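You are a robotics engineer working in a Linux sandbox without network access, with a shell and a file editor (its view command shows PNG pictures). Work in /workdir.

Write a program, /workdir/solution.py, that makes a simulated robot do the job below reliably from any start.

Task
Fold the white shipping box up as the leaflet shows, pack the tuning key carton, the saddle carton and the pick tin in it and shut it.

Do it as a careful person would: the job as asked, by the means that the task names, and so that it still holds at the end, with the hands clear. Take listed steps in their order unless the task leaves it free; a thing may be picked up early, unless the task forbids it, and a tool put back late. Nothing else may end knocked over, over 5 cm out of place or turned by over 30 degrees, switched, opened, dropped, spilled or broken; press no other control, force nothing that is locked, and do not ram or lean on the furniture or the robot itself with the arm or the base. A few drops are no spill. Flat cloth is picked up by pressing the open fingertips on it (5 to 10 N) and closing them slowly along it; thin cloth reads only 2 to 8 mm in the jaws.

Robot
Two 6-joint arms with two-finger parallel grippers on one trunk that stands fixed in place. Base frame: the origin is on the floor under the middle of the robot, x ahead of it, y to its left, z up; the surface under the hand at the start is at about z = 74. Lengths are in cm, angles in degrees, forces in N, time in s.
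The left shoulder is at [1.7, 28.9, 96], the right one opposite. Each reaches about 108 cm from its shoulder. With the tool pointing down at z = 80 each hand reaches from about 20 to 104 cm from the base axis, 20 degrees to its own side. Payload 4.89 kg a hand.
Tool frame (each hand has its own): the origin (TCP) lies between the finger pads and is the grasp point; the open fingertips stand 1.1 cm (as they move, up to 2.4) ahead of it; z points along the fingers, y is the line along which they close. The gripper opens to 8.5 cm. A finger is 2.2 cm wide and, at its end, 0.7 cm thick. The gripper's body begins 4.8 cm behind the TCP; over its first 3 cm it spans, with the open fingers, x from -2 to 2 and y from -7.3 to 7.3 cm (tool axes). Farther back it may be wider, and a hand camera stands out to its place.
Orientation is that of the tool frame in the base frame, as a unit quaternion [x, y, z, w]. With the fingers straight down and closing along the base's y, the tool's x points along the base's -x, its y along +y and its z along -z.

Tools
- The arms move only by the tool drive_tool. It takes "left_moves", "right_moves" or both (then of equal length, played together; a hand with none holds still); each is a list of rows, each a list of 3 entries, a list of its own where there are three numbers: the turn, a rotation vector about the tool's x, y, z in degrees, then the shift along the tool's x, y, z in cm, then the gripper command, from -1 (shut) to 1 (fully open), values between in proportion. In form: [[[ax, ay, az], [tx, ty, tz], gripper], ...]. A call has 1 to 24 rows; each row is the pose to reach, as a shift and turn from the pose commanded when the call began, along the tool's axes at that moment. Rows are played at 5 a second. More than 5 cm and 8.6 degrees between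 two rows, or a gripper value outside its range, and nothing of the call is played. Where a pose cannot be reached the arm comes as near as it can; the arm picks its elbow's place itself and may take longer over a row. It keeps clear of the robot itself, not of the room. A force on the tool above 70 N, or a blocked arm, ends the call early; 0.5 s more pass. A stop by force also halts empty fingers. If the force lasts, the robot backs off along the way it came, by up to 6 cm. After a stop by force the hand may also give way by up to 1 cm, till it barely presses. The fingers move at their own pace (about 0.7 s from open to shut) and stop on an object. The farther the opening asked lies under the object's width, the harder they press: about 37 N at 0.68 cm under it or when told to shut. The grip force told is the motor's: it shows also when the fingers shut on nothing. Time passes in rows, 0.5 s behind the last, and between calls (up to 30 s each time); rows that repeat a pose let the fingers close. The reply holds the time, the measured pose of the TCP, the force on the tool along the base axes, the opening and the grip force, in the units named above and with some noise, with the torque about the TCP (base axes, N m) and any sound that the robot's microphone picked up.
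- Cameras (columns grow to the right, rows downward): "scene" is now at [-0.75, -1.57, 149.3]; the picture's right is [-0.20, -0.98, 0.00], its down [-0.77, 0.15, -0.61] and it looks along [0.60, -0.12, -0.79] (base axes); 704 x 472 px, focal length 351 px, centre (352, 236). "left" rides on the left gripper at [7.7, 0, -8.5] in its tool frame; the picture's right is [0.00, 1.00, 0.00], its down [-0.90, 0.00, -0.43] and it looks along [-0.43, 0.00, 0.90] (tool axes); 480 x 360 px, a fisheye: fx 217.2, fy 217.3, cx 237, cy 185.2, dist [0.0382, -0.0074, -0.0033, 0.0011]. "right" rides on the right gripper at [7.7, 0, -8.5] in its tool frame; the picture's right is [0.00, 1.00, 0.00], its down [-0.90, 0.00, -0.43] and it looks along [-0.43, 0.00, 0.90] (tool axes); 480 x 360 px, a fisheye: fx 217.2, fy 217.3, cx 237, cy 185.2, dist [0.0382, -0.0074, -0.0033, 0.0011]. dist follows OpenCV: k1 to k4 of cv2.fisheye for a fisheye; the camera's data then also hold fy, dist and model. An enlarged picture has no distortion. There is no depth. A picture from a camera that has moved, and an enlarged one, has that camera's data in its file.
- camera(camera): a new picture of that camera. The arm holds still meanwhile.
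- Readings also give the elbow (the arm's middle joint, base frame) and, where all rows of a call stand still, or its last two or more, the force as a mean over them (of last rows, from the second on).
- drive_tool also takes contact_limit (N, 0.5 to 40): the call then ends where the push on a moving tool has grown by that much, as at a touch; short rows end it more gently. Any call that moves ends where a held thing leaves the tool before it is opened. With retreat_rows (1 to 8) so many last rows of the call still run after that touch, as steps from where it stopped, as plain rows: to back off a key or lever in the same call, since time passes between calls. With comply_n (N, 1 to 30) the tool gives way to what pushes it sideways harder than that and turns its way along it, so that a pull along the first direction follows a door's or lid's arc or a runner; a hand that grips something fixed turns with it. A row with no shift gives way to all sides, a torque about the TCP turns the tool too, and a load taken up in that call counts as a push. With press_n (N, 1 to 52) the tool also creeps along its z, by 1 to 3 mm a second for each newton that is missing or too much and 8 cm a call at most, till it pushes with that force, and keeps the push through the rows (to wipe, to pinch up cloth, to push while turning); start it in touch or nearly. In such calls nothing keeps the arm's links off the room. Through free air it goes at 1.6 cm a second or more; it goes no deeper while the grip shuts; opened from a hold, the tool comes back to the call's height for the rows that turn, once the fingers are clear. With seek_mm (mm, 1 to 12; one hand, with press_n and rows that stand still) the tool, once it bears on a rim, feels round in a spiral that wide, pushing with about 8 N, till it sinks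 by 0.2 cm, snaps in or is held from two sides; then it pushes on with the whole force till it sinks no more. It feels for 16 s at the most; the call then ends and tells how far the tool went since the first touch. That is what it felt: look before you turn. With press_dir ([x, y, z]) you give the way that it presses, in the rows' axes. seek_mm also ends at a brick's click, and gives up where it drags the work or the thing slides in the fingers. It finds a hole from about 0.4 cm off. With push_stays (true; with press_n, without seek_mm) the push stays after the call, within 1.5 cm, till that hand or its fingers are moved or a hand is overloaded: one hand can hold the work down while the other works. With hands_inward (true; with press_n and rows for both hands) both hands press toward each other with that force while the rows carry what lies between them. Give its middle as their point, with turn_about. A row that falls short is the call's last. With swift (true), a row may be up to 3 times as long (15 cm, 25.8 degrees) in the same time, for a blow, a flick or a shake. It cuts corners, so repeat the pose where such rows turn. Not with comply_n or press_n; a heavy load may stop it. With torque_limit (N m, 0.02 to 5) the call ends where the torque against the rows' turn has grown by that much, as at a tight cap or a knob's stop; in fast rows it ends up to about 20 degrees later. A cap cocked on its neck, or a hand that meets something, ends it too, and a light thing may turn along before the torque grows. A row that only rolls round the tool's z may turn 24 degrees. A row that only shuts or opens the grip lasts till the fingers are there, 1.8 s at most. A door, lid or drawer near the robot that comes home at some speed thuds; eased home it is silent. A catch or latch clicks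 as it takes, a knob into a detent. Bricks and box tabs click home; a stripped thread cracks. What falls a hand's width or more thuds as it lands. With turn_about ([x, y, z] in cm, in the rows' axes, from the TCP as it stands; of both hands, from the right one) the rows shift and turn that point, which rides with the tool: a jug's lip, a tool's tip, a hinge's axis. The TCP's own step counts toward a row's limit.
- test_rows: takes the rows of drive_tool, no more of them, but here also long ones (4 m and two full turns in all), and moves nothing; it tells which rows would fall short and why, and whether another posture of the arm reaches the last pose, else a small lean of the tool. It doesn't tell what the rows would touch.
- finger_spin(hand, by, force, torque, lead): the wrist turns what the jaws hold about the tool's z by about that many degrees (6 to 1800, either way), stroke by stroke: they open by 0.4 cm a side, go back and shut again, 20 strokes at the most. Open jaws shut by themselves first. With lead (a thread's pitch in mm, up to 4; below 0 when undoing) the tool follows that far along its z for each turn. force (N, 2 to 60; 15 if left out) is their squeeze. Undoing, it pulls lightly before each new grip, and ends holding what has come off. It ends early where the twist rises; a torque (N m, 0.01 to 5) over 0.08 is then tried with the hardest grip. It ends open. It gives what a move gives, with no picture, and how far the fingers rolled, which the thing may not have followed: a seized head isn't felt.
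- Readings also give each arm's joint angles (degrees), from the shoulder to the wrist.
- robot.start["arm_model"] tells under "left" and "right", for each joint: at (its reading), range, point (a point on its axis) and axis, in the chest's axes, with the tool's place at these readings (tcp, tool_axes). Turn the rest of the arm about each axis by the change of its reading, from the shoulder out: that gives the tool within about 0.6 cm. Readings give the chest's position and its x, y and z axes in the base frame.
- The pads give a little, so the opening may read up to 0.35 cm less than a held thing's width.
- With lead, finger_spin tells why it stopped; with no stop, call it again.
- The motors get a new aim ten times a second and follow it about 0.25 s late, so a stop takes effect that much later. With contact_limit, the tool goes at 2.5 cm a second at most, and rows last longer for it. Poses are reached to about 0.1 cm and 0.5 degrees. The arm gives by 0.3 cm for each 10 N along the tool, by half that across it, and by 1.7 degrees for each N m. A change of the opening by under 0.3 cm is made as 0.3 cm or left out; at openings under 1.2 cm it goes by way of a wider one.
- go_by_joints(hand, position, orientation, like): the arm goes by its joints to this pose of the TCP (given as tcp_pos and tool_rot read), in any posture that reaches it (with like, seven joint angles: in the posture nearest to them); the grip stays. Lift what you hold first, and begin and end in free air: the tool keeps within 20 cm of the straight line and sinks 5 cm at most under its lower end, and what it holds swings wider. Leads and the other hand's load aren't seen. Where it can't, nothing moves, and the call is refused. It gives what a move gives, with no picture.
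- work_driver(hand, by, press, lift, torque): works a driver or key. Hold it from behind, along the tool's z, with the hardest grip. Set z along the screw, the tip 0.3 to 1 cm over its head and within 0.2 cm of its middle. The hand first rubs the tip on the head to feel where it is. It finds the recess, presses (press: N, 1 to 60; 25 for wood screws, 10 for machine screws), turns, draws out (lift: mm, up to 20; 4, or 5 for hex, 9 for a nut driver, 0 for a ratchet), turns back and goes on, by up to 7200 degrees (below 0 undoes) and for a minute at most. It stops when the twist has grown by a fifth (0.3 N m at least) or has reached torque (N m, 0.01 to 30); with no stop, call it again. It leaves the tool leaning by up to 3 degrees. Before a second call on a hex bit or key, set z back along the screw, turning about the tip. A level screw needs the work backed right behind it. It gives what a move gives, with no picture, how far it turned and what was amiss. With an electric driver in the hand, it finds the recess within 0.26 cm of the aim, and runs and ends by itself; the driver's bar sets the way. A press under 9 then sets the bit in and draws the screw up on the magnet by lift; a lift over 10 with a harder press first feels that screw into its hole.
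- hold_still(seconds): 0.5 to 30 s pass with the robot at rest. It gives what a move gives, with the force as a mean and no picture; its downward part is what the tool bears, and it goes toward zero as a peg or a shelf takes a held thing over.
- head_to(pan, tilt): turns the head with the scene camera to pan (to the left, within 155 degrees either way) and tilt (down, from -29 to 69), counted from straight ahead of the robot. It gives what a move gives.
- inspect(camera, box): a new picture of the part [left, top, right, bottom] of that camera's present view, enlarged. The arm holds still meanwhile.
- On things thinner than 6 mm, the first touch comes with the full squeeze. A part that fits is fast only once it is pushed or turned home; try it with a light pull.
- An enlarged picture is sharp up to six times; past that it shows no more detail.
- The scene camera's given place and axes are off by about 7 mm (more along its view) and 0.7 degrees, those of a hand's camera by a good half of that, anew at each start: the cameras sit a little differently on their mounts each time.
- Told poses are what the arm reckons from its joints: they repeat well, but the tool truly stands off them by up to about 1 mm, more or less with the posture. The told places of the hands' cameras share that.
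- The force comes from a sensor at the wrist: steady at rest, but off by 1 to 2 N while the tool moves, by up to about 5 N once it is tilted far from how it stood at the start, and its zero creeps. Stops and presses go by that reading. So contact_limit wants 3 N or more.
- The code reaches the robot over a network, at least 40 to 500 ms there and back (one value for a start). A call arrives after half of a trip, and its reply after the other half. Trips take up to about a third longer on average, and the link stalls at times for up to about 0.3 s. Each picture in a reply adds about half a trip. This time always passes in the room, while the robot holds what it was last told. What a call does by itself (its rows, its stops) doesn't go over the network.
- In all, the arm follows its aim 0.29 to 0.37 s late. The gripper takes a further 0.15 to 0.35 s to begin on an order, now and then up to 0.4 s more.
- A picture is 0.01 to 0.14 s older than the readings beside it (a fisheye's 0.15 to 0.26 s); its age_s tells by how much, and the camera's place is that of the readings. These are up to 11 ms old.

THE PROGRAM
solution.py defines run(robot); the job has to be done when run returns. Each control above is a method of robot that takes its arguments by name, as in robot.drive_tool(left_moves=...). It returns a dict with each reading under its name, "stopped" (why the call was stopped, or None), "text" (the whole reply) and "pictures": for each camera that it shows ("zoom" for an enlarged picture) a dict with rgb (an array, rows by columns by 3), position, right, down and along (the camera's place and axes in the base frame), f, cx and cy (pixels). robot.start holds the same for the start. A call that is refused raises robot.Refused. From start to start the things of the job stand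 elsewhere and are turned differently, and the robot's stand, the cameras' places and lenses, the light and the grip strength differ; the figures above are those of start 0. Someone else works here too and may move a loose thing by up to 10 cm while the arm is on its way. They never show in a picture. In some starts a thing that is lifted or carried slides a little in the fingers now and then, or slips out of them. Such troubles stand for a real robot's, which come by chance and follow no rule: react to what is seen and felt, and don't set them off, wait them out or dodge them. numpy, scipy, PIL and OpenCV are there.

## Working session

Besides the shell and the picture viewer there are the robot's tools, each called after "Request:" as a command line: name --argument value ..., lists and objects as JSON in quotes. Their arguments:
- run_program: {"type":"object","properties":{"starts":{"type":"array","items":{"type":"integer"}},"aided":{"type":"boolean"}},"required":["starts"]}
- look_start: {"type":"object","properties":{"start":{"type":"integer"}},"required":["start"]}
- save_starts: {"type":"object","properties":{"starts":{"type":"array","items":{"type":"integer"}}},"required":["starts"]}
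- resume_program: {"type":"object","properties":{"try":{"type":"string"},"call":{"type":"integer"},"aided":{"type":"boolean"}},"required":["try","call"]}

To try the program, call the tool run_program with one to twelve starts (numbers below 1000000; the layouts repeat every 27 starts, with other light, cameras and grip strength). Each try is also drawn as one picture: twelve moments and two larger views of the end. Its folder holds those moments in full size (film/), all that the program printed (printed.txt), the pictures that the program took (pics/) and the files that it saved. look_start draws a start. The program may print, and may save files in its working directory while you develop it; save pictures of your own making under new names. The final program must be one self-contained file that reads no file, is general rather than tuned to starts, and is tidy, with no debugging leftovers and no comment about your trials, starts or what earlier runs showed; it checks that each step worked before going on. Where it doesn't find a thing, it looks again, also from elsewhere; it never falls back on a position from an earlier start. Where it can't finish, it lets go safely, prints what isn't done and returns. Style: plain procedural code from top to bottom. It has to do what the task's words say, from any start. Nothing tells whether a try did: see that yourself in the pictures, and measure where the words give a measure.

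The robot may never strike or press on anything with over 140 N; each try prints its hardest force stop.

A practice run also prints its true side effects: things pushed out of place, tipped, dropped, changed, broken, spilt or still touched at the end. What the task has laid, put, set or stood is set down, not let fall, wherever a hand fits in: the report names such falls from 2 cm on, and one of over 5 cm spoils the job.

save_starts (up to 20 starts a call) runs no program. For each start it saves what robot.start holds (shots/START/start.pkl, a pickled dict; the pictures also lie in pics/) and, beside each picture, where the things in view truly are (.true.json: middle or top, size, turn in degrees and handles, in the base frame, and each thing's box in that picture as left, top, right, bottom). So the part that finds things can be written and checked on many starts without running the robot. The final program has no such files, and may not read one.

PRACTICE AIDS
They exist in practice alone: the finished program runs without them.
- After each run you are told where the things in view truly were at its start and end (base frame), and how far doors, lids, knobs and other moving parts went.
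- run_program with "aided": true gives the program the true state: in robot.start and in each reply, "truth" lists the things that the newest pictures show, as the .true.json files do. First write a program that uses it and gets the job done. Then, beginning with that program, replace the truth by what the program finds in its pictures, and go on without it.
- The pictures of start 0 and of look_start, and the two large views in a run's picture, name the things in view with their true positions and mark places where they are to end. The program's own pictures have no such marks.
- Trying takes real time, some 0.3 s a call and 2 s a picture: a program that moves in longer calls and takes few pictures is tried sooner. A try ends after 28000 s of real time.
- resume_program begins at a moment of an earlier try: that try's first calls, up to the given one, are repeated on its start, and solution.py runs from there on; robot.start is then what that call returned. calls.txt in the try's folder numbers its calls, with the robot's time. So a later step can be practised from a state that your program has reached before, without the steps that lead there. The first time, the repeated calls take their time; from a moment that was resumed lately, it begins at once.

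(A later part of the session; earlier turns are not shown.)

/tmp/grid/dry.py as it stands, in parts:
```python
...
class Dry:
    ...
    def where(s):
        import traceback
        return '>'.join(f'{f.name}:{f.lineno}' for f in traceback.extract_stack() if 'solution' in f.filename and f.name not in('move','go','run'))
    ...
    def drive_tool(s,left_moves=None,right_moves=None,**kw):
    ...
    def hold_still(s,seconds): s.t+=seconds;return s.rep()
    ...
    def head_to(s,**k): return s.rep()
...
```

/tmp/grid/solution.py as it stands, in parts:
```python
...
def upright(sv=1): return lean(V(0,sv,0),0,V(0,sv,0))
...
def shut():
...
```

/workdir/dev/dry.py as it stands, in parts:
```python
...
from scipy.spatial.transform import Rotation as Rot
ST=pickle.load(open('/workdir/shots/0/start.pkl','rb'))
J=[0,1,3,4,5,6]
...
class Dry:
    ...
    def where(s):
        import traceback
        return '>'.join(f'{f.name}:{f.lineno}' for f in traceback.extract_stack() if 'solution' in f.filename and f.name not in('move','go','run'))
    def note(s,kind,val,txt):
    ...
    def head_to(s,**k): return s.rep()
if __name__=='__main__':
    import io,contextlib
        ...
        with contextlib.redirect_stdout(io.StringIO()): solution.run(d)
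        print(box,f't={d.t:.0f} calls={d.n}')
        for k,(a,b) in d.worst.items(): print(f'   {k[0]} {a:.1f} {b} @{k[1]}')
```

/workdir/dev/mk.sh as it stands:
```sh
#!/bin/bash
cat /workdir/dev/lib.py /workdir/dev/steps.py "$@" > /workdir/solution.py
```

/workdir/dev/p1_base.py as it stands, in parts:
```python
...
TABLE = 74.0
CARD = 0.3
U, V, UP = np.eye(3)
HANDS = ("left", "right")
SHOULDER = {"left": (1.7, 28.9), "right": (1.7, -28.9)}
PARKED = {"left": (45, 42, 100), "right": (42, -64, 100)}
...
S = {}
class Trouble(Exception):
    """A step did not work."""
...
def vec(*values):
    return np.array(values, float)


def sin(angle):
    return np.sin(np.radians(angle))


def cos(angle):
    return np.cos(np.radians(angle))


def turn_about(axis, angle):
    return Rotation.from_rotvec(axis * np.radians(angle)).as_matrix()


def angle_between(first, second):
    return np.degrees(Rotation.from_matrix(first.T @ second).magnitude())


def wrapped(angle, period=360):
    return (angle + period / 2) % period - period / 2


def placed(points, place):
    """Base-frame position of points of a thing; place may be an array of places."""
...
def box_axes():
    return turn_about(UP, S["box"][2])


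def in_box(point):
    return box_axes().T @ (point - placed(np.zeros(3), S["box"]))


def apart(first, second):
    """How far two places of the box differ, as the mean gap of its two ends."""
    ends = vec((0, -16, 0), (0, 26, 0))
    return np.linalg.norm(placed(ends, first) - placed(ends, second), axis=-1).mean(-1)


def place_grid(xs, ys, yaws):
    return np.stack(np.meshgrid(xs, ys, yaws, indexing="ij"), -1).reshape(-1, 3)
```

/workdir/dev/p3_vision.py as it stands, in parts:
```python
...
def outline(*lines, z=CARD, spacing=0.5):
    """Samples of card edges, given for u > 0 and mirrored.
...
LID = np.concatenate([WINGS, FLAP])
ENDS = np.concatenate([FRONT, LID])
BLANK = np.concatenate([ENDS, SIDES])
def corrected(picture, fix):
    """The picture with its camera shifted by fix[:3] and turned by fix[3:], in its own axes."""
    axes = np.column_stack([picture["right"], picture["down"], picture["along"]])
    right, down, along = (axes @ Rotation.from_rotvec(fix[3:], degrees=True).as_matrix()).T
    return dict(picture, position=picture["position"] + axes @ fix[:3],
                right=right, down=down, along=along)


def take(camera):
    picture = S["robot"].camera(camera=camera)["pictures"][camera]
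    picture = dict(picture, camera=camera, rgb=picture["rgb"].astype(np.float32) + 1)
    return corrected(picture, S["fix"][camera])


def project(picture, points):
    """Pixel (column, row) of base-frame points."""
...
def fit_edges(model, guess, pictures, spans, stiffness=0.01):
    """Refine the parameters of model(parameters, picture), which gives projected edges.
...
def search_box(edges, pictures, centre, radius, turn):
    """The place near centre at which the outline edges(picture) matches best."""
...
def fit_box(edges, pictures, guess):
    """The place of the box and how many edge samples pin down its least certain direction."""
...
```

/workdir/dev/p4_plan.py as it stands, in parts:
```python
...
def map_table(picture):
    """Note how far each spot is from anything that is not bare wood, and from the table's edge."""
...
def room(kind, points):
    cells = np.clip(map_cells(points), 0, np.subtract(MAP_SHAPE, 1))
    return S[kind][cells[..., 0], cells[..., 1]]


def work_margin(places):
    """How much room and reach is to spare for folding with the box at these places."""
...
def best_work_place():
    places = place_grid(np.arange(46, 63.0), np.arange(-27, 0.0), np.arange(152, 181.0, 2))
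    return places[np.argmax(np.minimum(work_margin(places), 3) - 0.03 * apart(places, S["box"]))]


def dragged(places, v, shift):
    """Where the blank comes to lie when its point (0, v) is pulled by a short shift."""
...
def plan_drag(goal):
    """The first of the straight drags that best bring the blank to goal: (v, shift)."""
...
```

```bash
cd /workdir; cat > dev/p2_move.py <<'E'
# ---------------------------------------------------------------- moving the hands

FINGERTIP = vec(*[(sx * x, sy * y, z) for x, y, z in ((0.8, 0.3, 0), (1.1, 0.3, -0.3), (0.65, 0.72, -0.6))
                  for sx in (-1, 1) for sy in (-1, 1)])


def reading(hand, name):
    return np.array(S["reply"][f"{hand}_{name}"], float)


def measured(hand):
    return reading(hand, "tcp_pos"), Rotation.from_quat(reading(hand, "tool_rot")).as_matrix()


def resync(hand):
    S[hand] = (*measured(hand), S[hand][2])


def wait(seconds):
    S["reply"] = S["robot"].hold_still(seconds=seconds)


def split_rows(paths, step, turn):
    """Cut the hands' paths into rows of at most step cm and turn degrees, played together."""
    rows, last = [], {hand: S[hand] for hand in paths}
    for poses in zip(*paths.values()):
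        goal = dict(zip(paths, poses))
        count = int(np.ceil(max(max(np.linalg.norm(goal[hand][0] - last[hand][0]) / step,
                                    angle_between(last[hand][1], goal[hand][1]) / turn, 0.5)
                                for hand in paths) - 1e-6))
        for share in np.arange(1, count + 1) / count:
            rows.append({})
            for hand in paths:
                (p0, r0, w0), (p1, r1, w1) = last[hand], goal[hand]
                part = Rotation.from_rotvec(share * Rotation.from_matrix(r0.T @ r1).as_rotvec())
                rows[-1][hand] = (p0 + share * (p1 - p0), r0 @ part.as_matrix(), w0 + share * (w1 - w0))
        last = goal
    return rows


def tool_row(start, pose):
    turn = Rotation.from_matrix(start[1].T @ pose[1]).as_rotvec(degrees=True)
    return [turn.tolist(), (start[1].T @ (pose[0] - start[0])).tolist(),
            float(np.clip(pose[2] / 4.25 - 1, -1, 1))]


def move(paths, step=4.0, turn=8.0, **options):
    """Drive hands through lists of poses. Gives False if a touch or a lost grip ended it early."""
    rows = split_rows(paths, step, turn)
    while rows:
        count = 0
        while count < min(24, len(rows)) and all(angle_between(S[hand][1], pose[1]) < 160
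                                                 for hand, pose in rows[count].items()):
            count += 1
        part, rows = rows[:count], rows[count:]
        moves = {f"{hand}_moves": [tool_row(S[hand], row[hand]) for row in part] for hand in paths}
        S["reply"] = S["robot"].drive_tool(**moves, **options)
        S.update(part[-1])
        stopped = S["reply"]["stopped"]
        for hand in paths:
            position, rotation = measured(hand)
            miss = max(np.linalg.norm(position - S[hand][0]), angle_between(rotation, S[hand][1]) / 5)
            loaded = np.linalg.norm(reading(hand, "contact_force")) > 7
            if stopped or "press_n" in options or miss > (1.5 if loaded else 0.3):
                resync(hand)
            if miss > 1.5 and not stopped and "press_n" not in options:
                raise Trouble(f"the {hand} hand cannot get to where it is needed")
        if stopped and "held thing" not in stopped and "contact_limit" not in options:
            raise Trouble(stopped)
        if stopped:
            return False
    return True


def go(hand, *poses, **options):
    return move({hand: poses}, **options)


def shifted(hand, shift, width=None):
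    position, rotation, opening = S[hand]
    return position + shift, rotation, opening if width is None else width


def rise(hand, height):
    """Lift the hand straight up until its TCP is at least this high over the table."""
    if S[hand][0][2] < TABLE + height - 0.3:
        go(hand, shifted(hand, UP * (TABLE + height - S[hand][0][2])))


def pointing_down(yaw):
    """Fingers down; at yaw 0 they close along y and the camera is on the robot's side."""
    return turn_about(UP, yaw) @ np.diag([-1.0, 1, -1])


def park(hand):
    rise(hand, 22)
    go(hand, (vec(*PARKED[hand]), pointing_down(0), S[hand][2]))


def tip_length(width):
    """How far the fingertips stand ahead of the TCP at this opening."""
    return np.sqrt(5.75 ** 2 - (width / 2 - 0.57) ** 2) - 3.3


def tip_reach(rotation, direction):
    """How far the shut fingertips stand out from their middle in this direction."""
    return np.max(FINGERTIP @ rotation.T @ direction)


def lean(toward, angle, camera):
    """Tool axes in the box frame: leaning from upright toward a side, the camera on another."""
    z = -toward * sin(angle) - UP * cos(angle)
    x = camera - z * (camera @ z)
    x = x / np.linalg.norm(x)
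    return np.column_stack([x, np.cross(z, x), z])


def at(point, rotation, width=0.0, finger=0):
    """The pose with the fingertips' middle, or the pad of finger +1 or -1, at a box-frame point."""
    rotation = box_axes() @ rotation
    tip = vec(0, finger * width / 2, tip_length(width))
    return placed(vec(*point), S["box"]) - rotation @ tip, rotation, width


def tip_now(hand, finger=0):
    position, rotation = measured(hand)
    width = S[hand][2]
    return in_box(position + rotation @ vec(0, finger * width / 2, tip_length(width)))


def press(hand, force, direction=-UP, rows=4, **options):
    """Push along a box-frame direction from where the hand is."""
    direction = S[hand][1].T @ box_axes() @ direction
    go(hand, *[S[hand]] * rows, press_n=force, press_dir=direction.tolist(), **options)


def lift_off(hand, height):
    """End a push by lifting the hand."""
    resync(hand)
    go(hand, *[shifted(hand, height * UP)] * 2, step=2)
    resync(hand)


E
cat >> dev/p3_vision.py <<'E'
def lying(edges):
    """The outline of parts that lie flat, which is the same from every viewpoint."""
    return lambda picture: edges


def tray(picture):
    """The outline of the folded walls: the foot of those seen from outside, else the top."""
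    camera = in_box(picture["position"])
    walls = np.concatenate([outline([(8.3, -7.3), (8.3, 7.3)], z=5.45), outline([(0, -7.8), (7.8, -7.8)], z=5.6)])
    outside = ((camera - walls[:, 0]) * (walls[:, 2] - walls[:, 0])).sum(1) > 0
    walls[outside, :, 2] = 0.05
    return walls


def track(edges, *cameras):
    """Update the place of the box from new pictures and give how far it had moved."""
    wait(0.5)
    for cameras in (cameras, HANDS + ("scene",)):
        pictures = [take(camera) for camera in cameras]
        place, support = fit_box(edges, pictures, S["box"])
        other, other_support = fit_box(edges, pictures, search_box(edges, pictures, S["box"], 12, 30))
        if other_support > 1.5 * support:
            place, support = other, other_support
        if support > 8:
            moved, S["box"] = apart(place, S["box"]), place
            return moved
    raise Trouble("the box is not to be seen")


def approach(hand, point, rotation, width, edges, *cameras):
    """Go to a pose over the box, again if the box turns out to have moved meanwhile."""
    for _ in range(4):
        go(hand, at(point, rotation, width))
        if track(edges, hand, *cameras) < 1.5:
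            return
    raise Trouble("the box does not stay in its place")


def find_blank():
    """Search the whole table for the flat blank, turning the head if it is not in view."""
    for pan, tilt in ((-10, 50), (-30, 55), (15, 55)):
        S["reply"] = S["robot"].head_to(pan=pan, tilt=tilt)
        pictures = [take("scene")]
        rough = search_box(lying(BLANK), pictures, vec(60, -15, 180), 34, 180)
        S["box"], support = fit_box(lying(BLANK), pictures, rough)
        if support > 20:
            return
    raise Trouble("the flat box is not to be seen")


def calibrate_cameras():
    """Learn how each camera really sits from several views of the blank."""
    cameras = HANDS + ("scene",)
    for _ in range(3):
        S["fix"] = {camera: np.zeros(6) for camera in cameras}
        find_blank()
        middle = np.clip(placed(vec(0, 5, 0), S["box"]), (50, -25, 0), (62, -5, TABLE))
        pictures = [take("scene")]
        for hand, side in zip(HANDS, (1, -1)):
            for x, y, z, yaw in ((0, 10, 24, -75), (-5, 0, 28, 0), (0, -8, 22, 75)):
                go(hand, (middle + (x, side * y, z), pointing_down(side * yaw), 8.5))
                wait(0.5)
                pictures.append(take(hand))
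            park(hand)
        pictures.append(take("scene"))

        def model(values, picture):
            fix = values[3:].reshape(3, 6)[cameras.index(picture["camera"])]
            return project(corrected(picture, fix), placed(BLANK, values[:3]))

        first, last = (fit_box(lying(BLANK), [pictures[i]], S["box"])[0] for i in (0, -1))
        start = fit_box(lying(BLANK), pictures[1:-1], search_box(lying(BLANK), pictures[1:-1], last, 4, 6))[0]
        values, matched = fit_edges(model, np.r_[start, np.zeros(18)], pictures[1:], (2.5, 1.2, 0.6, 0.3), 0.05)
        if apart(first, last) < 0.3 and len(matched) > 2 * len(BLANK):
            S["box"], S["fix"] = values[:3], dict(zip(cameras, values[3:].reshape(3, 6)))
            return
    raise Trouble("the cameras do not agree on where the box is")


E
cat >> dev/p4_plan.py <<'E'
def drag_blank():
    """Drag the blank with a fingertip until both hands have room and reach to fold it."""
    for _ in range(14):
        goal = best_work_place()
        if work_margin(S["box"]) > min(1, work_margin(goal) - 0.8):
            break
        v, shift = plan_drag(goal)
        start = placed(vec(0, v, 0), S["box"])[:2]
        spans = {hand: np.linalg.norm([start, start + shift] - vec(*SHOULDER[hand]), axis=1) for hand in HANDS}
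        hand, other = sorted(HANDS, key=lambda name: np.abs(spans[name] - 55).max())
        if np.linalg.norm(S[other][0] - PARKED[other]) > 2:
            park(other)
        rotation = box_axes().T @ pointing_down(0)
        go(hand, at((0, v, 18), rotation))
        if track(lying(BLANK), hand) > 1.5:
            continue
        end = S["box"]
        for _ in range(10):
            end = dragged(end, v, shift / 10)
        go(hand, at((0, v, 3), rotation))
        go(hand, at((0, v, CARD + 0.3), rotation), step=1.5)
        press(hand, 6)
        go(hand, (S[hand][0] + np.r_[shift / 0.85, 0], pointing_down(end[2] - S["box"][2]), 0),
           step=1.5, press_n=6)
        lift_off(hand, 18)
        S["box"] = end
        track(lying(BLANK), hand, "scene")
    if work_margin(S["box"]) < -1.5:
        raise Trouble("there is no room to fold the box")


E
cat > dev/p5_fold.py <<'E'
# ---------------------------------------------------------------- folding the tray

def persist(what, step, *arguments):
    """Repeat a step until its own check passes."""
    for _ in range(3):
        if step(*arguments):
            return
    raise Trouble(f"{what} did not work")


def hold_floor(hand, u, v, rotation, width, force):
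    """Press the floor of the box down with the fingertips, and leave the hand pressing."""
    z = CARD + tip_reach(rotation, -UP)
    go(hand, at((u, v, z + 2), rotation, width), step=2)
    go(hand, at((u, v, z + 0.25), rotation, width), step=2)
    press(hand, force, push_stays=True)
    if abs(tip_now(hand)[2] - z) > 0.5:
        raise Trouble("the fingertips are not on the floor of the box")


def meet_edge(hand, edge, outward, camera, force):
    """Set one pad on the table beside a flat card edge and press it against the edge.

    Gives a function for poses with that pad so far outward and up from there.
    """
    rotation = lean(outward, 5, camera)
    finger = np.sign(rotation[:, 1] @ outward)

    def beside(out, up):
        return at(edge + out * outward + up * UP, rotation, 5, finger)

    go(hand, beside(0.7, 8))
    go(hand, beside(0.7, 3), step=2)
    go(hand, beside(0.7, 0.45), step=1, contact_limit=6)
    go(hand, beside(0.7, -0.5), step=0.12, contact_limit=3)
    height = tip_now(hand, finger)[2] - 0.02
    if height > 0.25:
        raise Trouble("the finger did not get down to the table")
    go(hand, beside(0.1, height))
    press(hand, force, -outward, rows=7)
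    edge = edge + outward * ((tip_now(hand, finger) - edge) @ outward) + height * UP
    return beside


def push_point(hinge, outward, length, rotation, angle, overlap):
    """Where shut fingertips stand to hold a panel, hinged on the table, at an angle from beneath."""
    finger = rotation[:, 2]
    slope = np.degrees(np.arctan2(-finger[2], -finger @ outward))
    along, across = outward * cos(angle) + UP * sin(angle), UP * cos(angle) - outward * sin(angle)
    if angle < slope:
        back = UP * cos(slope) - outward * sin(slope)
        point = hinge + length * along - CARD / 2 * across + overlap * finger - back * tip_reach(rotation, back)
    else:
        point = hinge + (length - overlap) * along - across * (CARD / 2 + tip_reach(rotation, across))
    return vec(*point[:2], max(point[2], tip_reach(rotation, -UP) + 0.08))


def fold_side(sign):
    """Prise a side wall off the table and fold it far over, so that it springs back to upright."""
    outward, hinge = sign * U, vec(sign * 8.15, 0, CARD / 2)
    beside = meet_edge("right", 13.45 * outward, outward, V, 9)
    go("right", *[beside((5.1 - 0.004 * a) * cos(a) - 5.25, (5.1 - 0.004 * a) * sin(a))
                  for a in range(0, 43, 2)])
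    go("right", beside(-0.7, 2.8), beside(-0.1, 2), beside(1, 2), step=0.5)

    def pushing(angle):
        rotation = lean(outward, np.interp(angle, [60, 130], [18, 30]), V)
        return at(push_point(hinge, outward, 5.3, rotation, angle, 1.4), rotation)

    rotation = lean(outward, 18, V)
    start = push_point(hinge, outward, 5.3, rotation, 15, 1.6)
    go("right", shifted("right", box_axes() @ (outward + 2 * UP)),
       at(start + 1.5 * outward + 4 * UP, rotation, 2), at(start + 1.5 * outward + UP, rotation), step=2)
    track(lying(ENDS), "left")
    go("right", at(start + 0.8 * outward, rotation),
       *[pushing(a) for a in np.linspace(15, 160, 20)], *[pushing(160)] * 3)
    wait(8)
    spring = reading("right", "contact_force")
    go("right", *[pushing(a) for a in np.linspace(160, 70, 8)], step=2)
    rise("right", 16)
    track(lying(ENDS), "left", "right")
    S["note"] = np.linalg.norm(spring - reading("right", "contact_force"))
    return S["note"] > 1.2


def fold_sides():
    holding = lean(-V, 37, V)
    move({"left": [at((-2, -3, 13), holding)], "right": [at((12, 16, 14), lean(V, 0, V), 5)]})
    approach("left", (-2, 0, 9), holding, 0, lying(BLANK))
    for sign in (1, -1):
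        hold_floor("left", -2 * sign, 0, holding, 0, 35)
        track(lying(ENDS), "left", "right")
        go("right", at((13 * sign, 12, 14), lean(V, 0, V), 5))
        persist("folding a side wall", fold_side, sign)
        go("right", at((14 * sign, 16, 14), lean(V, 0, V), 5))
        go("right", at((-12, 16, 14), lean(V, 0, V), 5))
        lift_off("left", 3)


def fold_ear(hand, u_sign, v_sign):
    """Sweep an ear round its upright crease, well past square."""
    straight, inward = v_sign * V, -u_sign * U
    hinge, rotation = vec(u_sign * 8.15, v_sign * 7.3, 0.8), lean(v_sign * V, 15, U)

    def pushing(angle, up=0):
        along = straight * cos(angle) + inward * sin(angle)
        across = inward * cos(angle) - straight * sin(angle)
        return at(hinge + 4.2 * along - across * (CARD / 2 + tip_reach(rotation, across)) + up * UP, rotation)

    go(hand, pushing(-50, 7))
    go(hand, pushing(-50), step=2)
    go(hand, *[pushing(a) for a in np.linspace(-35, 145, 21)], *[pushing(145)] * 3)
    wait(3)
    spring = reading(hand, "contact_force")
    go(hand, *[pushing(a) for a in np.linspace(145, 40, 8)], pushing(40, 7), step=2)
    wait(0.5)
    S["note"] = np.linalg.norm(spring - reading(hand, "contact_force"))
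    return S["note"] > 0.3


def fold_ears():
    go("right", at((-12, 14, 12), lean(V, 15, U)))
    hold_floor("left", 0, -4, lean(-V, 37, V), 1.5, 25)
    track(lying(ENDS), "left", "right")
    for u_sign in (-1, 1):
        persist("folding a back ear", fold_ear, "right", u_sign, 1)
    go("right", at((0, 24, 20), lean(V, 0, U)))
    lift_off("left", 9)
    go("left", at((0, -24, 20), lean(-V, 0, U), 1.5))
    go("left", at((-10, -14, 12), lean(-V, 15, U)))
    approach("right", (0, 3, 10), lean(V, 30, V), 1.5, lying(ENDS), "left")
    hold_floor("right", 0, 3, lean(V, 30, V), 1.5, 25)
    for u_sign in (-1, 1):
        track(lying(ENDS), "left")
        persist("folding a front ear", fold_ear, "left", u_sign, -1)


def fold_front():
    """Raise the front wall, roll the inner wall over the ears and pinch its tabs home."""
    go("left", at((0, -17, 14), lean(-V, 5, U), 5))
    track(lying(ENDS), "left")
    beside = meet_edge("left", -18.75 * V, -V, U, 5)

    def lifting(angle, slack=0):
        return beside((5.5 + slack) * cos(angle) - 5.55, (5.5 + slack) * sin(angle))

    go("left", *[lifting(a) for a in np.linspace(0, 50, 18)], *[lifting(50)] * 5)
    go("left", lifting(40, 0.1), lifting(30, 0.4), lifting(25, 1.5), step=0.5)
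    go("left", shifted("left", box_axes() @ (5 * UP - V)), step=2)
    track(walls_and_lid, "left", "scene")

    def inner_pad(out, up, tilt, width):
        rotation = lean(-V, tilt, U)
        return at((0, -7.65 - out, up), rotation, width, np.sign(rotation[:, 1] @ V))

    def rolling(angle):
        radius = np.interp(angle, [0, 90, 150], [3.6, 3.5, 4.4])
        tilt = np.interp(angle, [0, 60, 90, 150], [30, 25, 22, 0])
        along, across = vec(-sin(angle), cos(angle)), vec(-cos(angle), -sin(angle))
        finger, back = vec(sin(tilt), cos(tilt)), vec(-cos(tilt), sin(tilt))
        corner = max((0 * back, 0.3 * back, 0.72 * back + 0.6 * finger), key=lambda point: point @ across)
        out, up = (vec(-0.66 * sin(angle / 2), 5.47 + 0.66 * cos(angle / 2))
                   + radius * along - CARD / 2 * across - corner)
        return inner_pad(out, up, tilt, 4.6 if angle < 85 else (0.25 - out) / cos(tilt))

    go("left", inner_pad(13, 6, 35, 0), inner_pad(13, 0.4, 35, 0), step=2)
    go("left", inner_pad(11, 0.4, 35, 0), inner_pad(10, 0.9, 35, 0),
       *[inner_pad(9.3 * cos(a), 9.3 * sin(a), 35, 0) for a in range(15, 50, 5)], step=0.5)
    go("left", *[inner_pad(9.2 * cos(a), 9.2 * sin(a), 33, np.interp(a, [50, 85], [0, 4.6]))
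                 for a in range(50, 91, 5)], *[rolling(a) for a in range(30, 61, 6)])
    go("left", *[rolling(a) for a in np.linspace(60, 155, 23)])
    go("left", *[inner_pad(0.2 - width, 1.3, 0, width) for width in (2.4, 2, 1.6, 1.2, 0.8, 0.8, 0.8)])
    go("left", *[inner_pad(-0.33, 1.3, 0, 0)] * 4)
    if reading("left", "width") > 1.2:
        go("left", *[inner_pad(-0.33, up, 0, 0) for up in (1.5, 1.7, 1.9, 1.9, 1.6, 1.3, 1.3)])
    home = 0.7 < reading("left", "width") <= 1.2
    go("left", *[inner_pad(-1.6, 1.5, 0, 2.6)] * 3, inner_pad(-1.6, 10, 0, 2.6), step=2)
    return home


def walls_and_lid(picture):
    walls = tray(picture)
    return np.concatenate([walls[walls[:, 0, 1] > -7.5], LID])


def tray_and_lid(picture):
    return np.concatenate([tray(picture), LID])


# ---------------------------------------------------------------- folding the lid

def rising(angle):
    """The direction toward the lid, raised by an angle about the creases that run along u."""
    return vec(0, cos(angle), sin(angle))


def lid_hinge(wall):
    return vec(0, 7.65, CARD / 2) + 5.3 * rising(wall)


def flap_hinge(wall, lid):
    return lid_hinge(wall) + 14.3 * rising(wall + lid)


def on_flap(wall, lid, slope, width, out=0.0):
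    """The pose that pinches the flap, which points at slope from the table."""
    return at(flap_hinge(wall, lid) + (1.4 + out) * rising(slope), lean(V, 90 - slope, U), width)


def card_pinched(hand):
    return 0.15 < reading(hand, "width") < 0.6


def grip_front_wall():
    rotation = lean(-V, 0, U)
    approach("left", (0, -7.32, 10), rotation, 3, tray_and_lid, "right")
    go("left", at((0, -7.32, 2.5), rotation, 3), step=1, contact_limit=5)
    go("left", *[at((0, -7.32, 2.5), rotation, 0.6)] * 4)
    if 0.8 < reading("left", "width") < 1.3:
        return True
    go("left", *[shifted("left", 0, 3)] * 3, shifted("left", 8 * UP, 3), step=2)
    return False


def slide_tray(place):
    """Slide the tray, held by its front wall, to a place on the table."""
    position, rotation, width = S["left"]
    point, rotation = in_box(position), box_axes().T @ rotation
    S["box"] = vec(*place)
    go("left", (placed(point, place), box_axes() @ rotation, width), step=1, turn=3)


def raise_lid():
    """Prise the flap up, pinch it and swing the lid and the back wall up by it."""
    approach("right", (0, 28, 12), lean(V, 5, U), 5, tray_and_lid, "left")
    beside = meet_edge("right", 31.75 * V, V, U, 8)

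    def lifting(angle, slack=0):
        radius = 4.35 - 0.015 * min(angle, 20) + slack
        return beside(radius * cos(angle) - 4.45, radius * sin(angle))

    def scooping(angle):
        return beside(4.45 * cos(angle) + 0.15 * sin(angle) - 4.3, 0.12 + 4.45 * (sin(angle) - sin(15)))

    go("right", *[lifting(a) for a in np.linspace(0, 40, 18)], *[lifting(40)] * 5)
    go("right", lifting(32, 0.3), lifting(25, 0.7), lifting(20, 1.8), step=0.5)
    go("right", beside(1.1, 0.12), beside(0.3, 0.12), *[scooping(a) for a in np.linspace(15, 88, 18)], step=0.5)
    go("right", beside(-4, 1.6), *[on_flap(0, 0, 90, 0)] * 5, step=0.5)
    if not card_pinched("right"):
        go("right", *[on_flap(0, 0, 90, 5)] * 3, on_flap(0, 0, 90, 5, 8), step=2)
        return False
    go("right", *[on_flap(a, min(a, 10), np.interp(a, [0, 90], [90, 82]), 0) for a in np.linspace(0, 90, 20)])
    wait(5)
    go("right", *[on_flap(a, 5, np.interp(a, [50, 90], [52, 82]), 0) for a in np.linspace(90, 50, 10)],
       *[on_flap(50, 5, 52, 0)] * 8)
    held = card_pinched("right")
    go("right", *[on_flap(50, 5, 52, 6)] * 3, on_flap(50, 5, 52, 6, 6), step=2)
    S["wall"] = 43.0
    if not held:
        raise Trouble("the flap slipped while the lid was raised")
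    return True


def lid_work_place():
    """A place for the tray, with a clear way to it, where the right hand reaches both wings."""
    places = place_grid(np.arange(53, 57.0), np.arange(-24, -9.0), [185])
    corners = outline([(0, -9), (9, -9), (9, 9)], spacing=1.5)[:, 0]
    way = np.linspace(S["box"], places, 8)[1:]
    clear = room("clear", placed(corners, way)).min(axis=(0, 2))
    return places[np.argmax(np.minimum(clear, 3) - 0.1 * np.linalg.norm(places[:, :2] - (54, -17), axis=1))]


def fold_wing(sign):
    """Pinch a wing of the raised lid and roll it far over, so that it springs back to square."""
    along, normal = rising(S["wall"]), rising(S["wall"] + 90)
    hinge = lid_hinge(S["wall"]) + sign * 7.7 * U + 10.7 * along

    def holding(angle, width, out=0):
        wing = sign * cos(angle) * U + sin(angle) * normal
        z = -cos(40) * along - sin(40) * wing
        x = sign * (cos(40) * wing - sin(40) * along)
        return at(hinge + 3.2 * wing - out * z, np.column_stack([x, np.cross(z, x), z]), width)

    go("right", holding(0, 6, 7))
    go("right", holding(0, 6), step=2)
    go("right", *[holding(0, 0)] * 5)
    if not card_pinched("right"):
        go("right", *[holding(0, 6)] * 3, holding(0, 6, 7), step=2)
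        return False
    go("right", *[holding(a, 0) for a in np.linspace(0, 153, 23)])
    wait(8)
    held = card_pinched("right")
    go("right", *[holding(a, 0) for a in np.linspace(153, 92, 10)])
    go("right", *[holding(92, 2)] * 3, holding(92, 2, 7), step=2)
    if not held:
        raise Trouble("a wing slipped while it was folded")
    return True


def fold_flap():
    """Fold the flap only just past square: the spring left in it keeps the box shut."""
    rest = S["wall"]

    def holding(angle, width, out=0):
        wall = np.interp(angle, [60, 100], [rest, 32])
        return on_flap(wall, 0, wall + angle, width, 1 + out)

    go("right", holding(0, 6, 6))
    go("right", holding(0, 6), step=2)
    go("right", *[holding(0, 0)] * 5)
    if not card_pinched("right"):
        go("right", *[holding(0, 6)] * 3, holding(0, 6, 6), step=2)
        return False
    go("right", *[holding(a, 0) for a in np.linspace(0, 100, 16)])
    wait(5)
    held = card_pinched("right")
    go("right", *[holding(a, 0) for a in np.linspace(100, 60, 8)], *[holding(60, 0)] * 10)
    go("right", *[holding(60, 2)] * 3, holding(60, 2, 5), step=2)
    if not held:
        raise Trouble("the flap slipped while it was folded")
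    return True


def fold_lid():
    lift_off("right", 9)
    go("right", at((0, 22, 14), lean(V, 5, U), 5))
    persist("gripping the front wall", grip_front_wall)
    slide_tray((*placed(-4 * V, S["box"])[:2], S["box"][2]))
    persist("raising the lid", raise_lid)
    x, y, _ = lid_work_place()
    for sign, yaw in ((1, 192), (-1, 178)):
        slide_tray((x, y, yaw))
        track(tray, "left", "scene")
        persist("folding a wing", fold_wing, sign)
        S["wall"] = 40.0
    persist("folding the flap", fold_flap)
    go("left", *[shifted("left", 0, 3)] * 3, shifted("left", 10 * UP, 3), step=2)


E
cat > dev/p6_pack.py <<'E'
# ---------------------------------------------------------------- packing

# size: along the pads, between the pads, height. colour: the channel that
# stands out, and by how much. slot: (u, v, turn) in the box, chosen so that the
# fingers clear the walls and the items before, and the wings and flap go in.
ITEMS = {
    "pick tin": dict(size=(5.2, 5.2, 1.9), round=True, colour=(1, 1.12), slot=(-4.2, -0.6, -21)),
    "tuning key carton": dict(size=(8, 4.5, 2.4), round=False, colour=(0, 1.85), slot=(2.8, -1.1, 0)),
    "saddle carton": dict(size=(4, 6, 2), round=False, colour=(2, 1.12), slot=(0.7, 3.8, 90)),
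}
COMPASS = np.array([cos(np.arange(0, 360, 10)), sin(np.arange(0, 360, 10))])
GRIP_HEIGHT = 0.7


def item_points(item):
    """Points round the top and the bottom of an item, from the middle of its bottom."""
    ring = COMPASS.T if item["round"] else np.array([(x, y) for x in (-1, -0.5, 0, 0.5, 1) for y in (-1, 0, 1)])
    return np.array([(x / 2, y / 2, z) for x, y in ring for z in (0, 1)]) * item["size"]


def fit_item(picture, item, points_at, guesses):
    """Fit points_at(parameters) to each patch of the item's colour: [(miss in cm, parameters)]."""
    index, ratio = item["colour"]
    rgb = cv2.GaussianBlur(picture["rgb"], (0, 0), 0.6)
    mask = rgb[..., index] > ratio * np.delete(rgb, index, axis=2).max(2) + 4
    contours, _ = cv2.findContours(cv2.morphologyEx(mask.astype(np.uint8), cv2.MORPH_CLOSE, np.ones((3, 3), np.uint8)),
                                   cv2.RETR_EXTERNAL, cv2.CHAIN_APPROX_SIMPLE)
    fits = []
    for contour in contours:
        if cv2.contourArea(cv2.convexHull(contour)) < 40:
            continue
        extent = (contour[:, 0] @ COMPASS).max(0) + 0.4
        for guess in guesses:
            result = least_squares(lambda values: (project(picture, points_at(values)) @ COMPASS).max(0) - extent,
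                                   guess, max_nfev=25)
            distance = np.linalg.norm(points_at(result.x).mean(0) - picture["position"])
            fits.append((np.sqrt(np.mean(result.fun ** 2)) * distance / picture["f"], result.x))
    return sorted(fits, key=lambda fit: fit[0])


def see_item(item, camera, base=0.0):
    """The place of an item that lies flat, base cm over the table, or None if the camera does not show it."""
    picture, points = take(camera), item_points(item) + base * UP
    middle = picture["position"] + picture["along"] * (TABLE - picture["position"][2]) / picture["along"][2]
    guesses = [vec(*middle[:2], yaw) for yaw in ((0,) if item["round"] else (0, 60, 120))]
    for miss, place in fit_item(picture, item, lambda place: placed(points, place), guesses):
        if miss < 0.3 and room("on table", place) > 0 and place[1] > -42:
            return place
    return None


def find_item(name):
    """Look for an item with the head, then with the left hand from over several parts of the table."""
    place = see_item(ITEMS[name], "scene")
    for x, y in ((45, 5), (70, 10), (70, -15), (45, -15), (80, 20)):
        if place is None:
            rise("left", 25)
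            go("left", (vec(x, y, TABLE + 28), pointing_down(0), 8.5))
            wait(0.5)
            place = see_item(ITEMS[name], "left")
    if place is None:
        raise Trouble(f"the {name} is not to be seen")
    return place


def over_item(item, place, height, width):
    """The left hand's pose with the fingertips this high over the table at an item."""
    yaw = 0 if item["round"] else wrapped(place[2] + 15, 180) - 15
    return vec(*place[:2], TABLE + height + tip_length(item["size"][1])), pointing_down(yaw), width


def pick_up(name):
    item = ITEMS[name]
    width = item["size"][1]
    wide = min(width + 2.5, 8.5)
    place = find_item(name)
    rise("left", 14)
    for height in (13, 7):
        go("left", over_item(item, place, height, wide))
        wait(0.5)
        seen = see_item(item, "left")
        if seen is None or np.linalg.norm(seen[:2] - place[:2]) > (12 if height > 10 else 1.5):
            return False
        place = seen
    go("left", over_item(item, place, 4, wide), step=2)
    if go("left", over_item(item, place, GRIP_HEIGHT, wide), step=1, contact_limit=4):
        go("left", *[over_item(item, place, GRIP_HEIGHT, width - 0.35)] * 4)
        if abs(reading("left", "width") - width) < 0.4 and reading("left", "gripper_force") > 5:
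            return True
    go("left", *[shifted("left", 0, wide)] * 3, shifted("left", 8 * UP, wide), step=2)
    return False


def seat_in_hand(item):
    """How the item sits between the pads: its bottom's middle and its axes in the tool frame, or None."""
    def seat(values):
        axes = turn_about(V, values[2]) @ np.diag([1.0, -1, -1])
        middle = vec(values[0], 0, values[1] + tip_length(item["size"][1]) + GRIP_HEIGHT - item["size"][2] / 2)
        return middle - axes[:, 2] * item["size"][2] / 2, axes

    def points_at(values):
        bottom, axes = seat(values)
        return position + (bottom + item_points(item) @ axes.T) @ rotation.T

    wait(0.5)
    position, rotation = measured("left")
    fits = fit_item(take("left"), item, points_at, [np.zeros(3)])
    S["note"] = fits[:1]
    if fits and fits[0][0] < 0.3 and np.all(np.abs(fits[0][1]) < (3, 2, 45)):
        return seat(fits[0][1])
    return None


def over_slot(item, seat, height):
    """The left hand's pose that holds the item level, this high over its place on the box floor."""
    u, v, turn = item["slot"]
    rotation = box_axes() @ turn_about(UP, turn) @ seat[1].T
    return placed(vec(u, v, CARD + height), S["box"]) - rotation @ seat[0], rotation, S["left"][2]


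def is_packed(item):
    """Whether the left camera shows the item flat on the floor of the box, clear of the walls."""
    wait(0.5)
    place = see_item(item, "left", CARD)
    if place is None:
        return False
    corners = np.array([in_box(point) for point in placed(item_points(item), place)])
    return bool(np.all(np.abs(corners[:, :2] - (0, 0.4)) < (7.4, 6.7)))


def pack(name):
    """Pick an item up, carry it over the box and set it down in its place."""
    item = ITEMS[name]
    if not pick_up(name):
        return False
    seat = go("left", shifted("left", 8 * UP), step=2) and seat_in_hand(item)
    seat = seat and go("left", over_slot(item, seat, 7.5), step=3) and seat_in_hand(item)
    if seat:
        track(tray, "left", "scene")
        seat = go("left", over_slot(item, seat, 7), over_slot(item, seat, 3), step=2) and seat_in_hand(item)
    if seat:
        go("left", over_slot(item, seat, 2.8), step=1, contact_limit=4)
        go("left", over_slot(item, seat, 0.4), step=0.5, contact_limit=4)
        go("left", over_slot(item, seat, -0.5), step=0.12, contact_limit=3)
    loose = item["size"][1] + 0.7
    go("left", *[shifted("left", 0, loose)] * 4, shifted("left", 9 * UP, loose), step=1.5)
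    go("left", at((-2, 0, 17), lean(V, 0, U), 8.5))
    track(tray, "left")
    return is_packed(item)


# ---------------------------------------------------------------- shutting

def on_lid(lid):
    """Shut fingertips on the outside of the lid, with the back wall upright."""
    rotation, across = lean(V, 45, U), rising(180 + lid)
    return at(lid_hinge(90) + 7.3 * rising(90 + lid) - across * (CARD / 2 + tip_reach(rotation, across)), rotation)


def straddling(lid):
    """The open hand with one finger behind the back wall and the other on the lid."""
    rear, width = vec(0, 7.85, 3.9), 8.4
    for tilt in np.arange(60, 0, -0.1):
        front = rear + width * rising(180 - tilt)
        if min((front + out * rising(180 - tilt) + up * rising(90 - tilt) - lid_hinge(90)) @ rising(lid)
               for out, up in ((0, 0), (0.3, 0), (0.72, 0.6))) < CARD / 2:
            break
    return at((rear + front) / 2, lean(V, tilt, U), width)


def shut_lid():
    """Bring the lid over with the right hand while the left steadies the tray and tucks the flap in."""
    approach("left", (0, -7.4, 10), lean(-V, 40, U), 0, tray, "scene")
    go("left", at((0, -7.3, 6.2), lean(-V, 40, U)), step=2)
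    press("left", 12, push_stays=True)
    rotation = lean(V, 45, U)
    swing = [push_point(vec(0, 7.65, CARD / 2), V, 19.6, rotation, a, 2) for a in np.linspace(24, 88, 18)]
    go("right", at(swing[0] + (0, 6, 16), rotation), at(swing[0] + (0, 5, 3), rotation))
    go("right", *[at(point, rotation) for point in swing])
    go("right", *[on_lid(a) for a in np.linspace(0, 35, 8)], straddling(45), step=1)

    rotation = lean(-V, 50, U)
    resync("left")
    go("left", shifted("left", 2 * UP), at((0, -10, 7.5), rotation), step=1)
    resync("left")
    go("left", at((0, -9.5, 3.5), rotation), at((0, -8.1, 3.5), rotation), step=1)
    go("right", *[straddling(a) for a in np.linspace(45, 66, 12)], contact_limit=8)
    go("left", at((0, -12, 4.5), rotation), at((0, -12, 9), rotation), step=1)
    track(tray, "left", "scene")

    def tucking(flap):
        across = rising(246 + flap)
        return at(flap_hinge(90, 66) + 3.3 * rising(156 + flap)
                  - across * (CARD / 2 + tip_reach(rotation, across)), rotation)

    go("left", *[tucking(a) for a in np.linspace(45, 98, 14)])
    angles = np.linspace(66, 81, 12)
    move({"right": [straddling(a) for a in angles],
          "left": [at((0, np.interp(a, [66, 72, 76, 81], [-6.35, -6.6, -6.75, -7.1]),
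                       np.interp(a, [66, 74], [8.1, 6.6])), rotation) for a in angles]}, contact_limit=10)
    go("left", at((0, -12, 10), rotation), step=1)
    go("right", *[straddling(a) for a in np.linspace(81, 91, 10)], contact_limit=15)
    wait(10)
    back = box_axes() @ V / 2
    go("right", shifted("right", back + UP), shifted("right", back + 14 * UP), step=1)
    return is_shut()


def is_shut():
    wait(3)
    for camera in HANDS + ("scene",):
        take(camera)
    return True


E
cat > dev/p7_run.py <<'E'
# ---------------------------------------------------------------- the job

def survey():
    move({hand: [shifted(hand, UP * max(0, 100 - S[hand][0][2])), (vec(*PARKED[hand]), pointing_down(0), 8.5)]
          for hand in HANDS})
    calibrate_cameras()
    map_table(take("scene"))


def fold_tray():
    fold_sides()
    fold_ears()
    persist("folding the front wall", fold_front)


def pack_items():
    park("right")
    for name in ITEMS:
        persist(f"packing the {name}", pack, name)


def shut_box():
    persist("shutting the lid", shut_lid)


def let_go():
    """Open both hands and lift them clear."""
    for hand in HANDS:
        try:
            resync(hand)
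            width = min(float(reading(hand, "width")) + 1.5, 8.5)
            go(hand, *[shifted(hand, 0, width)] * 3)
            lift_off(hand, 4)
            rise(hand, 24)
        except (Trouble, S["robot"].Refused) as trouble:
            print(f"The {hand} hand could not be lifted clear: {trouble}.")


def run(robot):
    S.clear()
    S.update(robot=robot, reply=robot.start)
    for hand in HANDS:
        S[hand] = (*measured(hand), float(reading(hand, "width")))
    steps = [("find the box", survey), ("move it to free room", drag_blank), ("fold the tray", fold_tray),
             ("fold the lid", fold_lid), ("pack the items", pack_items), ("shut the box", shut_box)]
    try:
        while steps:
            steps[0][1]()
            steps.pop(0)
        print("The box is folded, packed and shut.")
    except (Trouble, robot.Refused) as trouble:
        print(f"Stopped: {trouble}. Not done: {', '.join(name for name, _ in steps)}.")
    let_go()
E
cat > dev/build.sh <<'E'
#!/bin/sh
# build.sh [extra dev files] -> solution.py
cd /workdir; cat dev/p1_base.py dev/p2_move.py dev/p3_vision.py dev/p4_plan.py dev/p5_fold.py dev/p6_pack.py dev/p7_run.py "$@" > solution.py
E
chmod +x dev/build.sh; dev/build.sh; python3 -c "import solution"; wc -l solution.py
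cat > dev/dry2.py <<'E'
"""dry2.py stage x y yaw ... : kinematic dry run of the tidy program with perception stubbed"""
import sys,numpy as np
sys.path.insert(0,'/workdir');sys.path.insert(0,'/workdir/dev')
import solution as s,dry
dry.Dry.where=lambda self:'>'.join(f'{f.name}:{f.lineno}' for f in __import__('traceback').extract_stack() if 'solution' in f.filename and f.name not in('move','go','run','persist'))
def persist(what,step,*a): step(*a)
s.persist=persist;s.track=lambda *a:0;s.card_pinched=lambda h:True;s.take=lambda c:None;s.room=lambda k,p:np.full(p.shape[:-1],9.)
_r=s.reading
s.reading=lambda h,n:1. if n=='width' else _r(h,n)
s.Trouble=type('T',(Exception,),{})
_hf=s.hold_floor
def setup(box):
    d=dry.Dry(box);s.S.clear();s.S.update(robot=d,reply=d.start,box=np.array(box,float))
    for h in s.HANDS: s.S[h]=(*s.measured(h),8.5)
    s.move({h:[(s.vec(*s.PARKED[h]),s.pointing_down(0),8.5)] for h in s.HANDS});return d
def report(d,tag,lim=2):
    bad=[(k,a,b) for k,(a,b) in d.worst.items() if not(k[0]=='arms' and a>lim)]
    print(tag,f't={d.t:.0f} calls={d.n}');seen=set()
    for k,a,b in sorted(bad,key=lambda r:r[1]):
        key=(k[0],tuple(x.split(':')[0] for x in k[1].split('>')))
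        if key not in seen: seen.add(key);print(f'   {k[0]} {a:.1f} {b} @{k[1]}')
if __name__=='__main__':
    v=[float(x) for x in sys.argv[2:]]
    for box in zip(v[0::3],v[1::3],v[2::3]):
        d=setup(box)
        try: exec(sys.argv[1],vars(s))
        except s.Trouble as e: print('TROUBLE',e,d.where())
        report(d,box)
E
time python3 dev/dry2.py "fold_tray();fold_lid();park('right');shut_lid()" 55 -17 170 50 -3 176 60 -24 156 49 -12 152
```

```text
1189 solution.py
(55.0, -17.0, 170.0) t=417 calls=143
(50.0, -3.0, 176.0) t=419 calls=143
(60.0, -24.0, 156.0) t=418 calls=143
(49.0, -12.0, 152.0) t=418 calls=143
   lim right 7.9 [-18.   8. 156. 165.  85.  10.] @fold_lid:911>raise_lid:829
real	0m13.835s
user	0m13.972s
sys	0m0.040s
```

```bash
cd /workdir; cat > dev/hook.py <<'E'


# ======== DEV HOOK ========
np.set_printoptions(precision=2,suppress=True,linewidth=220)
T={}
def _note(r):
    for t in r.get('truth',[]): T[t['name'].replace('white shipping box','').strip() or 'box']=dict(t,time=r['time_s'])
class _Robot:
    def __init__(s,r): s.r=r;s.start=r.start;s.Refused=r.Refused;s.n=0;_note(r.start)
    def __getattr__(s,n):
        def f(**k):
            r=getattr(s.r,n)(**k);s.n+=1;_note(r);s.t=r.get('time_s',0)
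            x=[l for l in r['text'].split('\n') if 'heard' in l.lower() or 'short' in l.lower()]
            if x or (r['stopped'] and not('contact_limit' in k and 'touch' in r['stopped'] and s.quiet())): print(f'    [{s.n}] {(r["stopped"] or "")[:90]}',*[l[:100] for l in x],s.where())
            return r
        return f
    def where(s):
        import traceback
        return '>'.join(f'{f.name}:{f.lineno}' for f in traceback.extract_stack() if 'solution' in f.filename and f.name[0]!='_' and f.name not in('move','go','run','persist','f','where'))
    def quiet(s): return 'meet_edge' in s.where()
def _tb(): return vec(*T['box']['centre'][:2],T['box']['yaw']) if 'box' in T else None
def _angles(*names): return ' '.join(f"{k}={t['now']:.0f}" for k,t in T.items() if 'now' in t and abs(t['now'])>.8 and any(n in k for n in names) and t['time']>S['robot'].t-1.5)
_track=track
def track(edges,*c):
    m=_track(edges,*c)
    e=wrapped(S['box']-_tb()) if T else ''
    if m>.4 or (T and (np.abs(e)>(.15,.15,.8)).any()) or VERBOSE: print(f"  [{S['robot'].n}] track {c} {S['box']} moved {m:.2f} err {e} sup {S.get('sup',0):.0f}",S['robot'].where().split('>')[-2:-1])
    return m
_fit_box=fit_box
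def fit_box(*a):
    p,q=_fit_box(*a);S['sup']=q;return p,q
_persist=persist
def persist(what,step,*a):
    def _step(*a):
        S.pop('note',None);ok=step(*a);names={'side':['side'],'ear':['ear'],'front wall':['wall','side'],'lid':['lid','back wall'],'wing':['lid','back wall'],'flap':['lid','back wall']}
        n=[x for k,v in names.items() if k in what for x in v]
        if T and n: S['robot'].camera(camera='scene')
        print(f"[{S['robot'].n}] t={S['robot'].t:.0f} {what}{a}: {ok} {S.get('note','')}",_angles(*n))
        if T and 'packing' in what: t=T[a[0]];print('    in box',in_box(vec(*t['centre'])),wrapped(t['yaw']-S['box'][2],180),t['tilt'])
        return ok
    _persist(what,_step,*a)
_cal=calibrate_cameras
def calibrate_cameras():
    _cal();print(f"[{S['robot'].n}] calibrated",S['box'],wrapped(S['box']-_tb()) if T else '',*S['fix'].values())
_plan=plan_drag
def plan_drag(g):
    r=_plan(g);print(f"  [{S['robot'].n}] drag from {S['box']} to {g} m={work_margin(g):.1f}: {r[0]} {r[1]}");return r
_see=see_item
def see_item(item,c,base=0.):
    p=_see(item,c,base);n=[k for k in ITEMS if ITEMS[k] is item][0]
    print(f"  [{S['robot'].n}] see {n} {c} {p}",*([p[:2]-T[n]['centre'][:2],round(wrapped(p[2]-T[n]['yaw'],90),1)] if T and p is not None and n in T else []));return p
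_seat=seat_in_hand
def seat_in_hand(item):
    r=_seat(item);print(f"  [{S['robot'].n}] seat {S.pop('note',None)} w={reading('left','width')} f={reading('left','gripper_force')}");return r
_run=run
VERBOSE=False
def run(robot): _run(_Robot(robot))
E
dev/build.sh dev/hook.py; python3 -c "import solution"; cp solution.py /tmp/sol_copy.py
```

```text
(no output)
```

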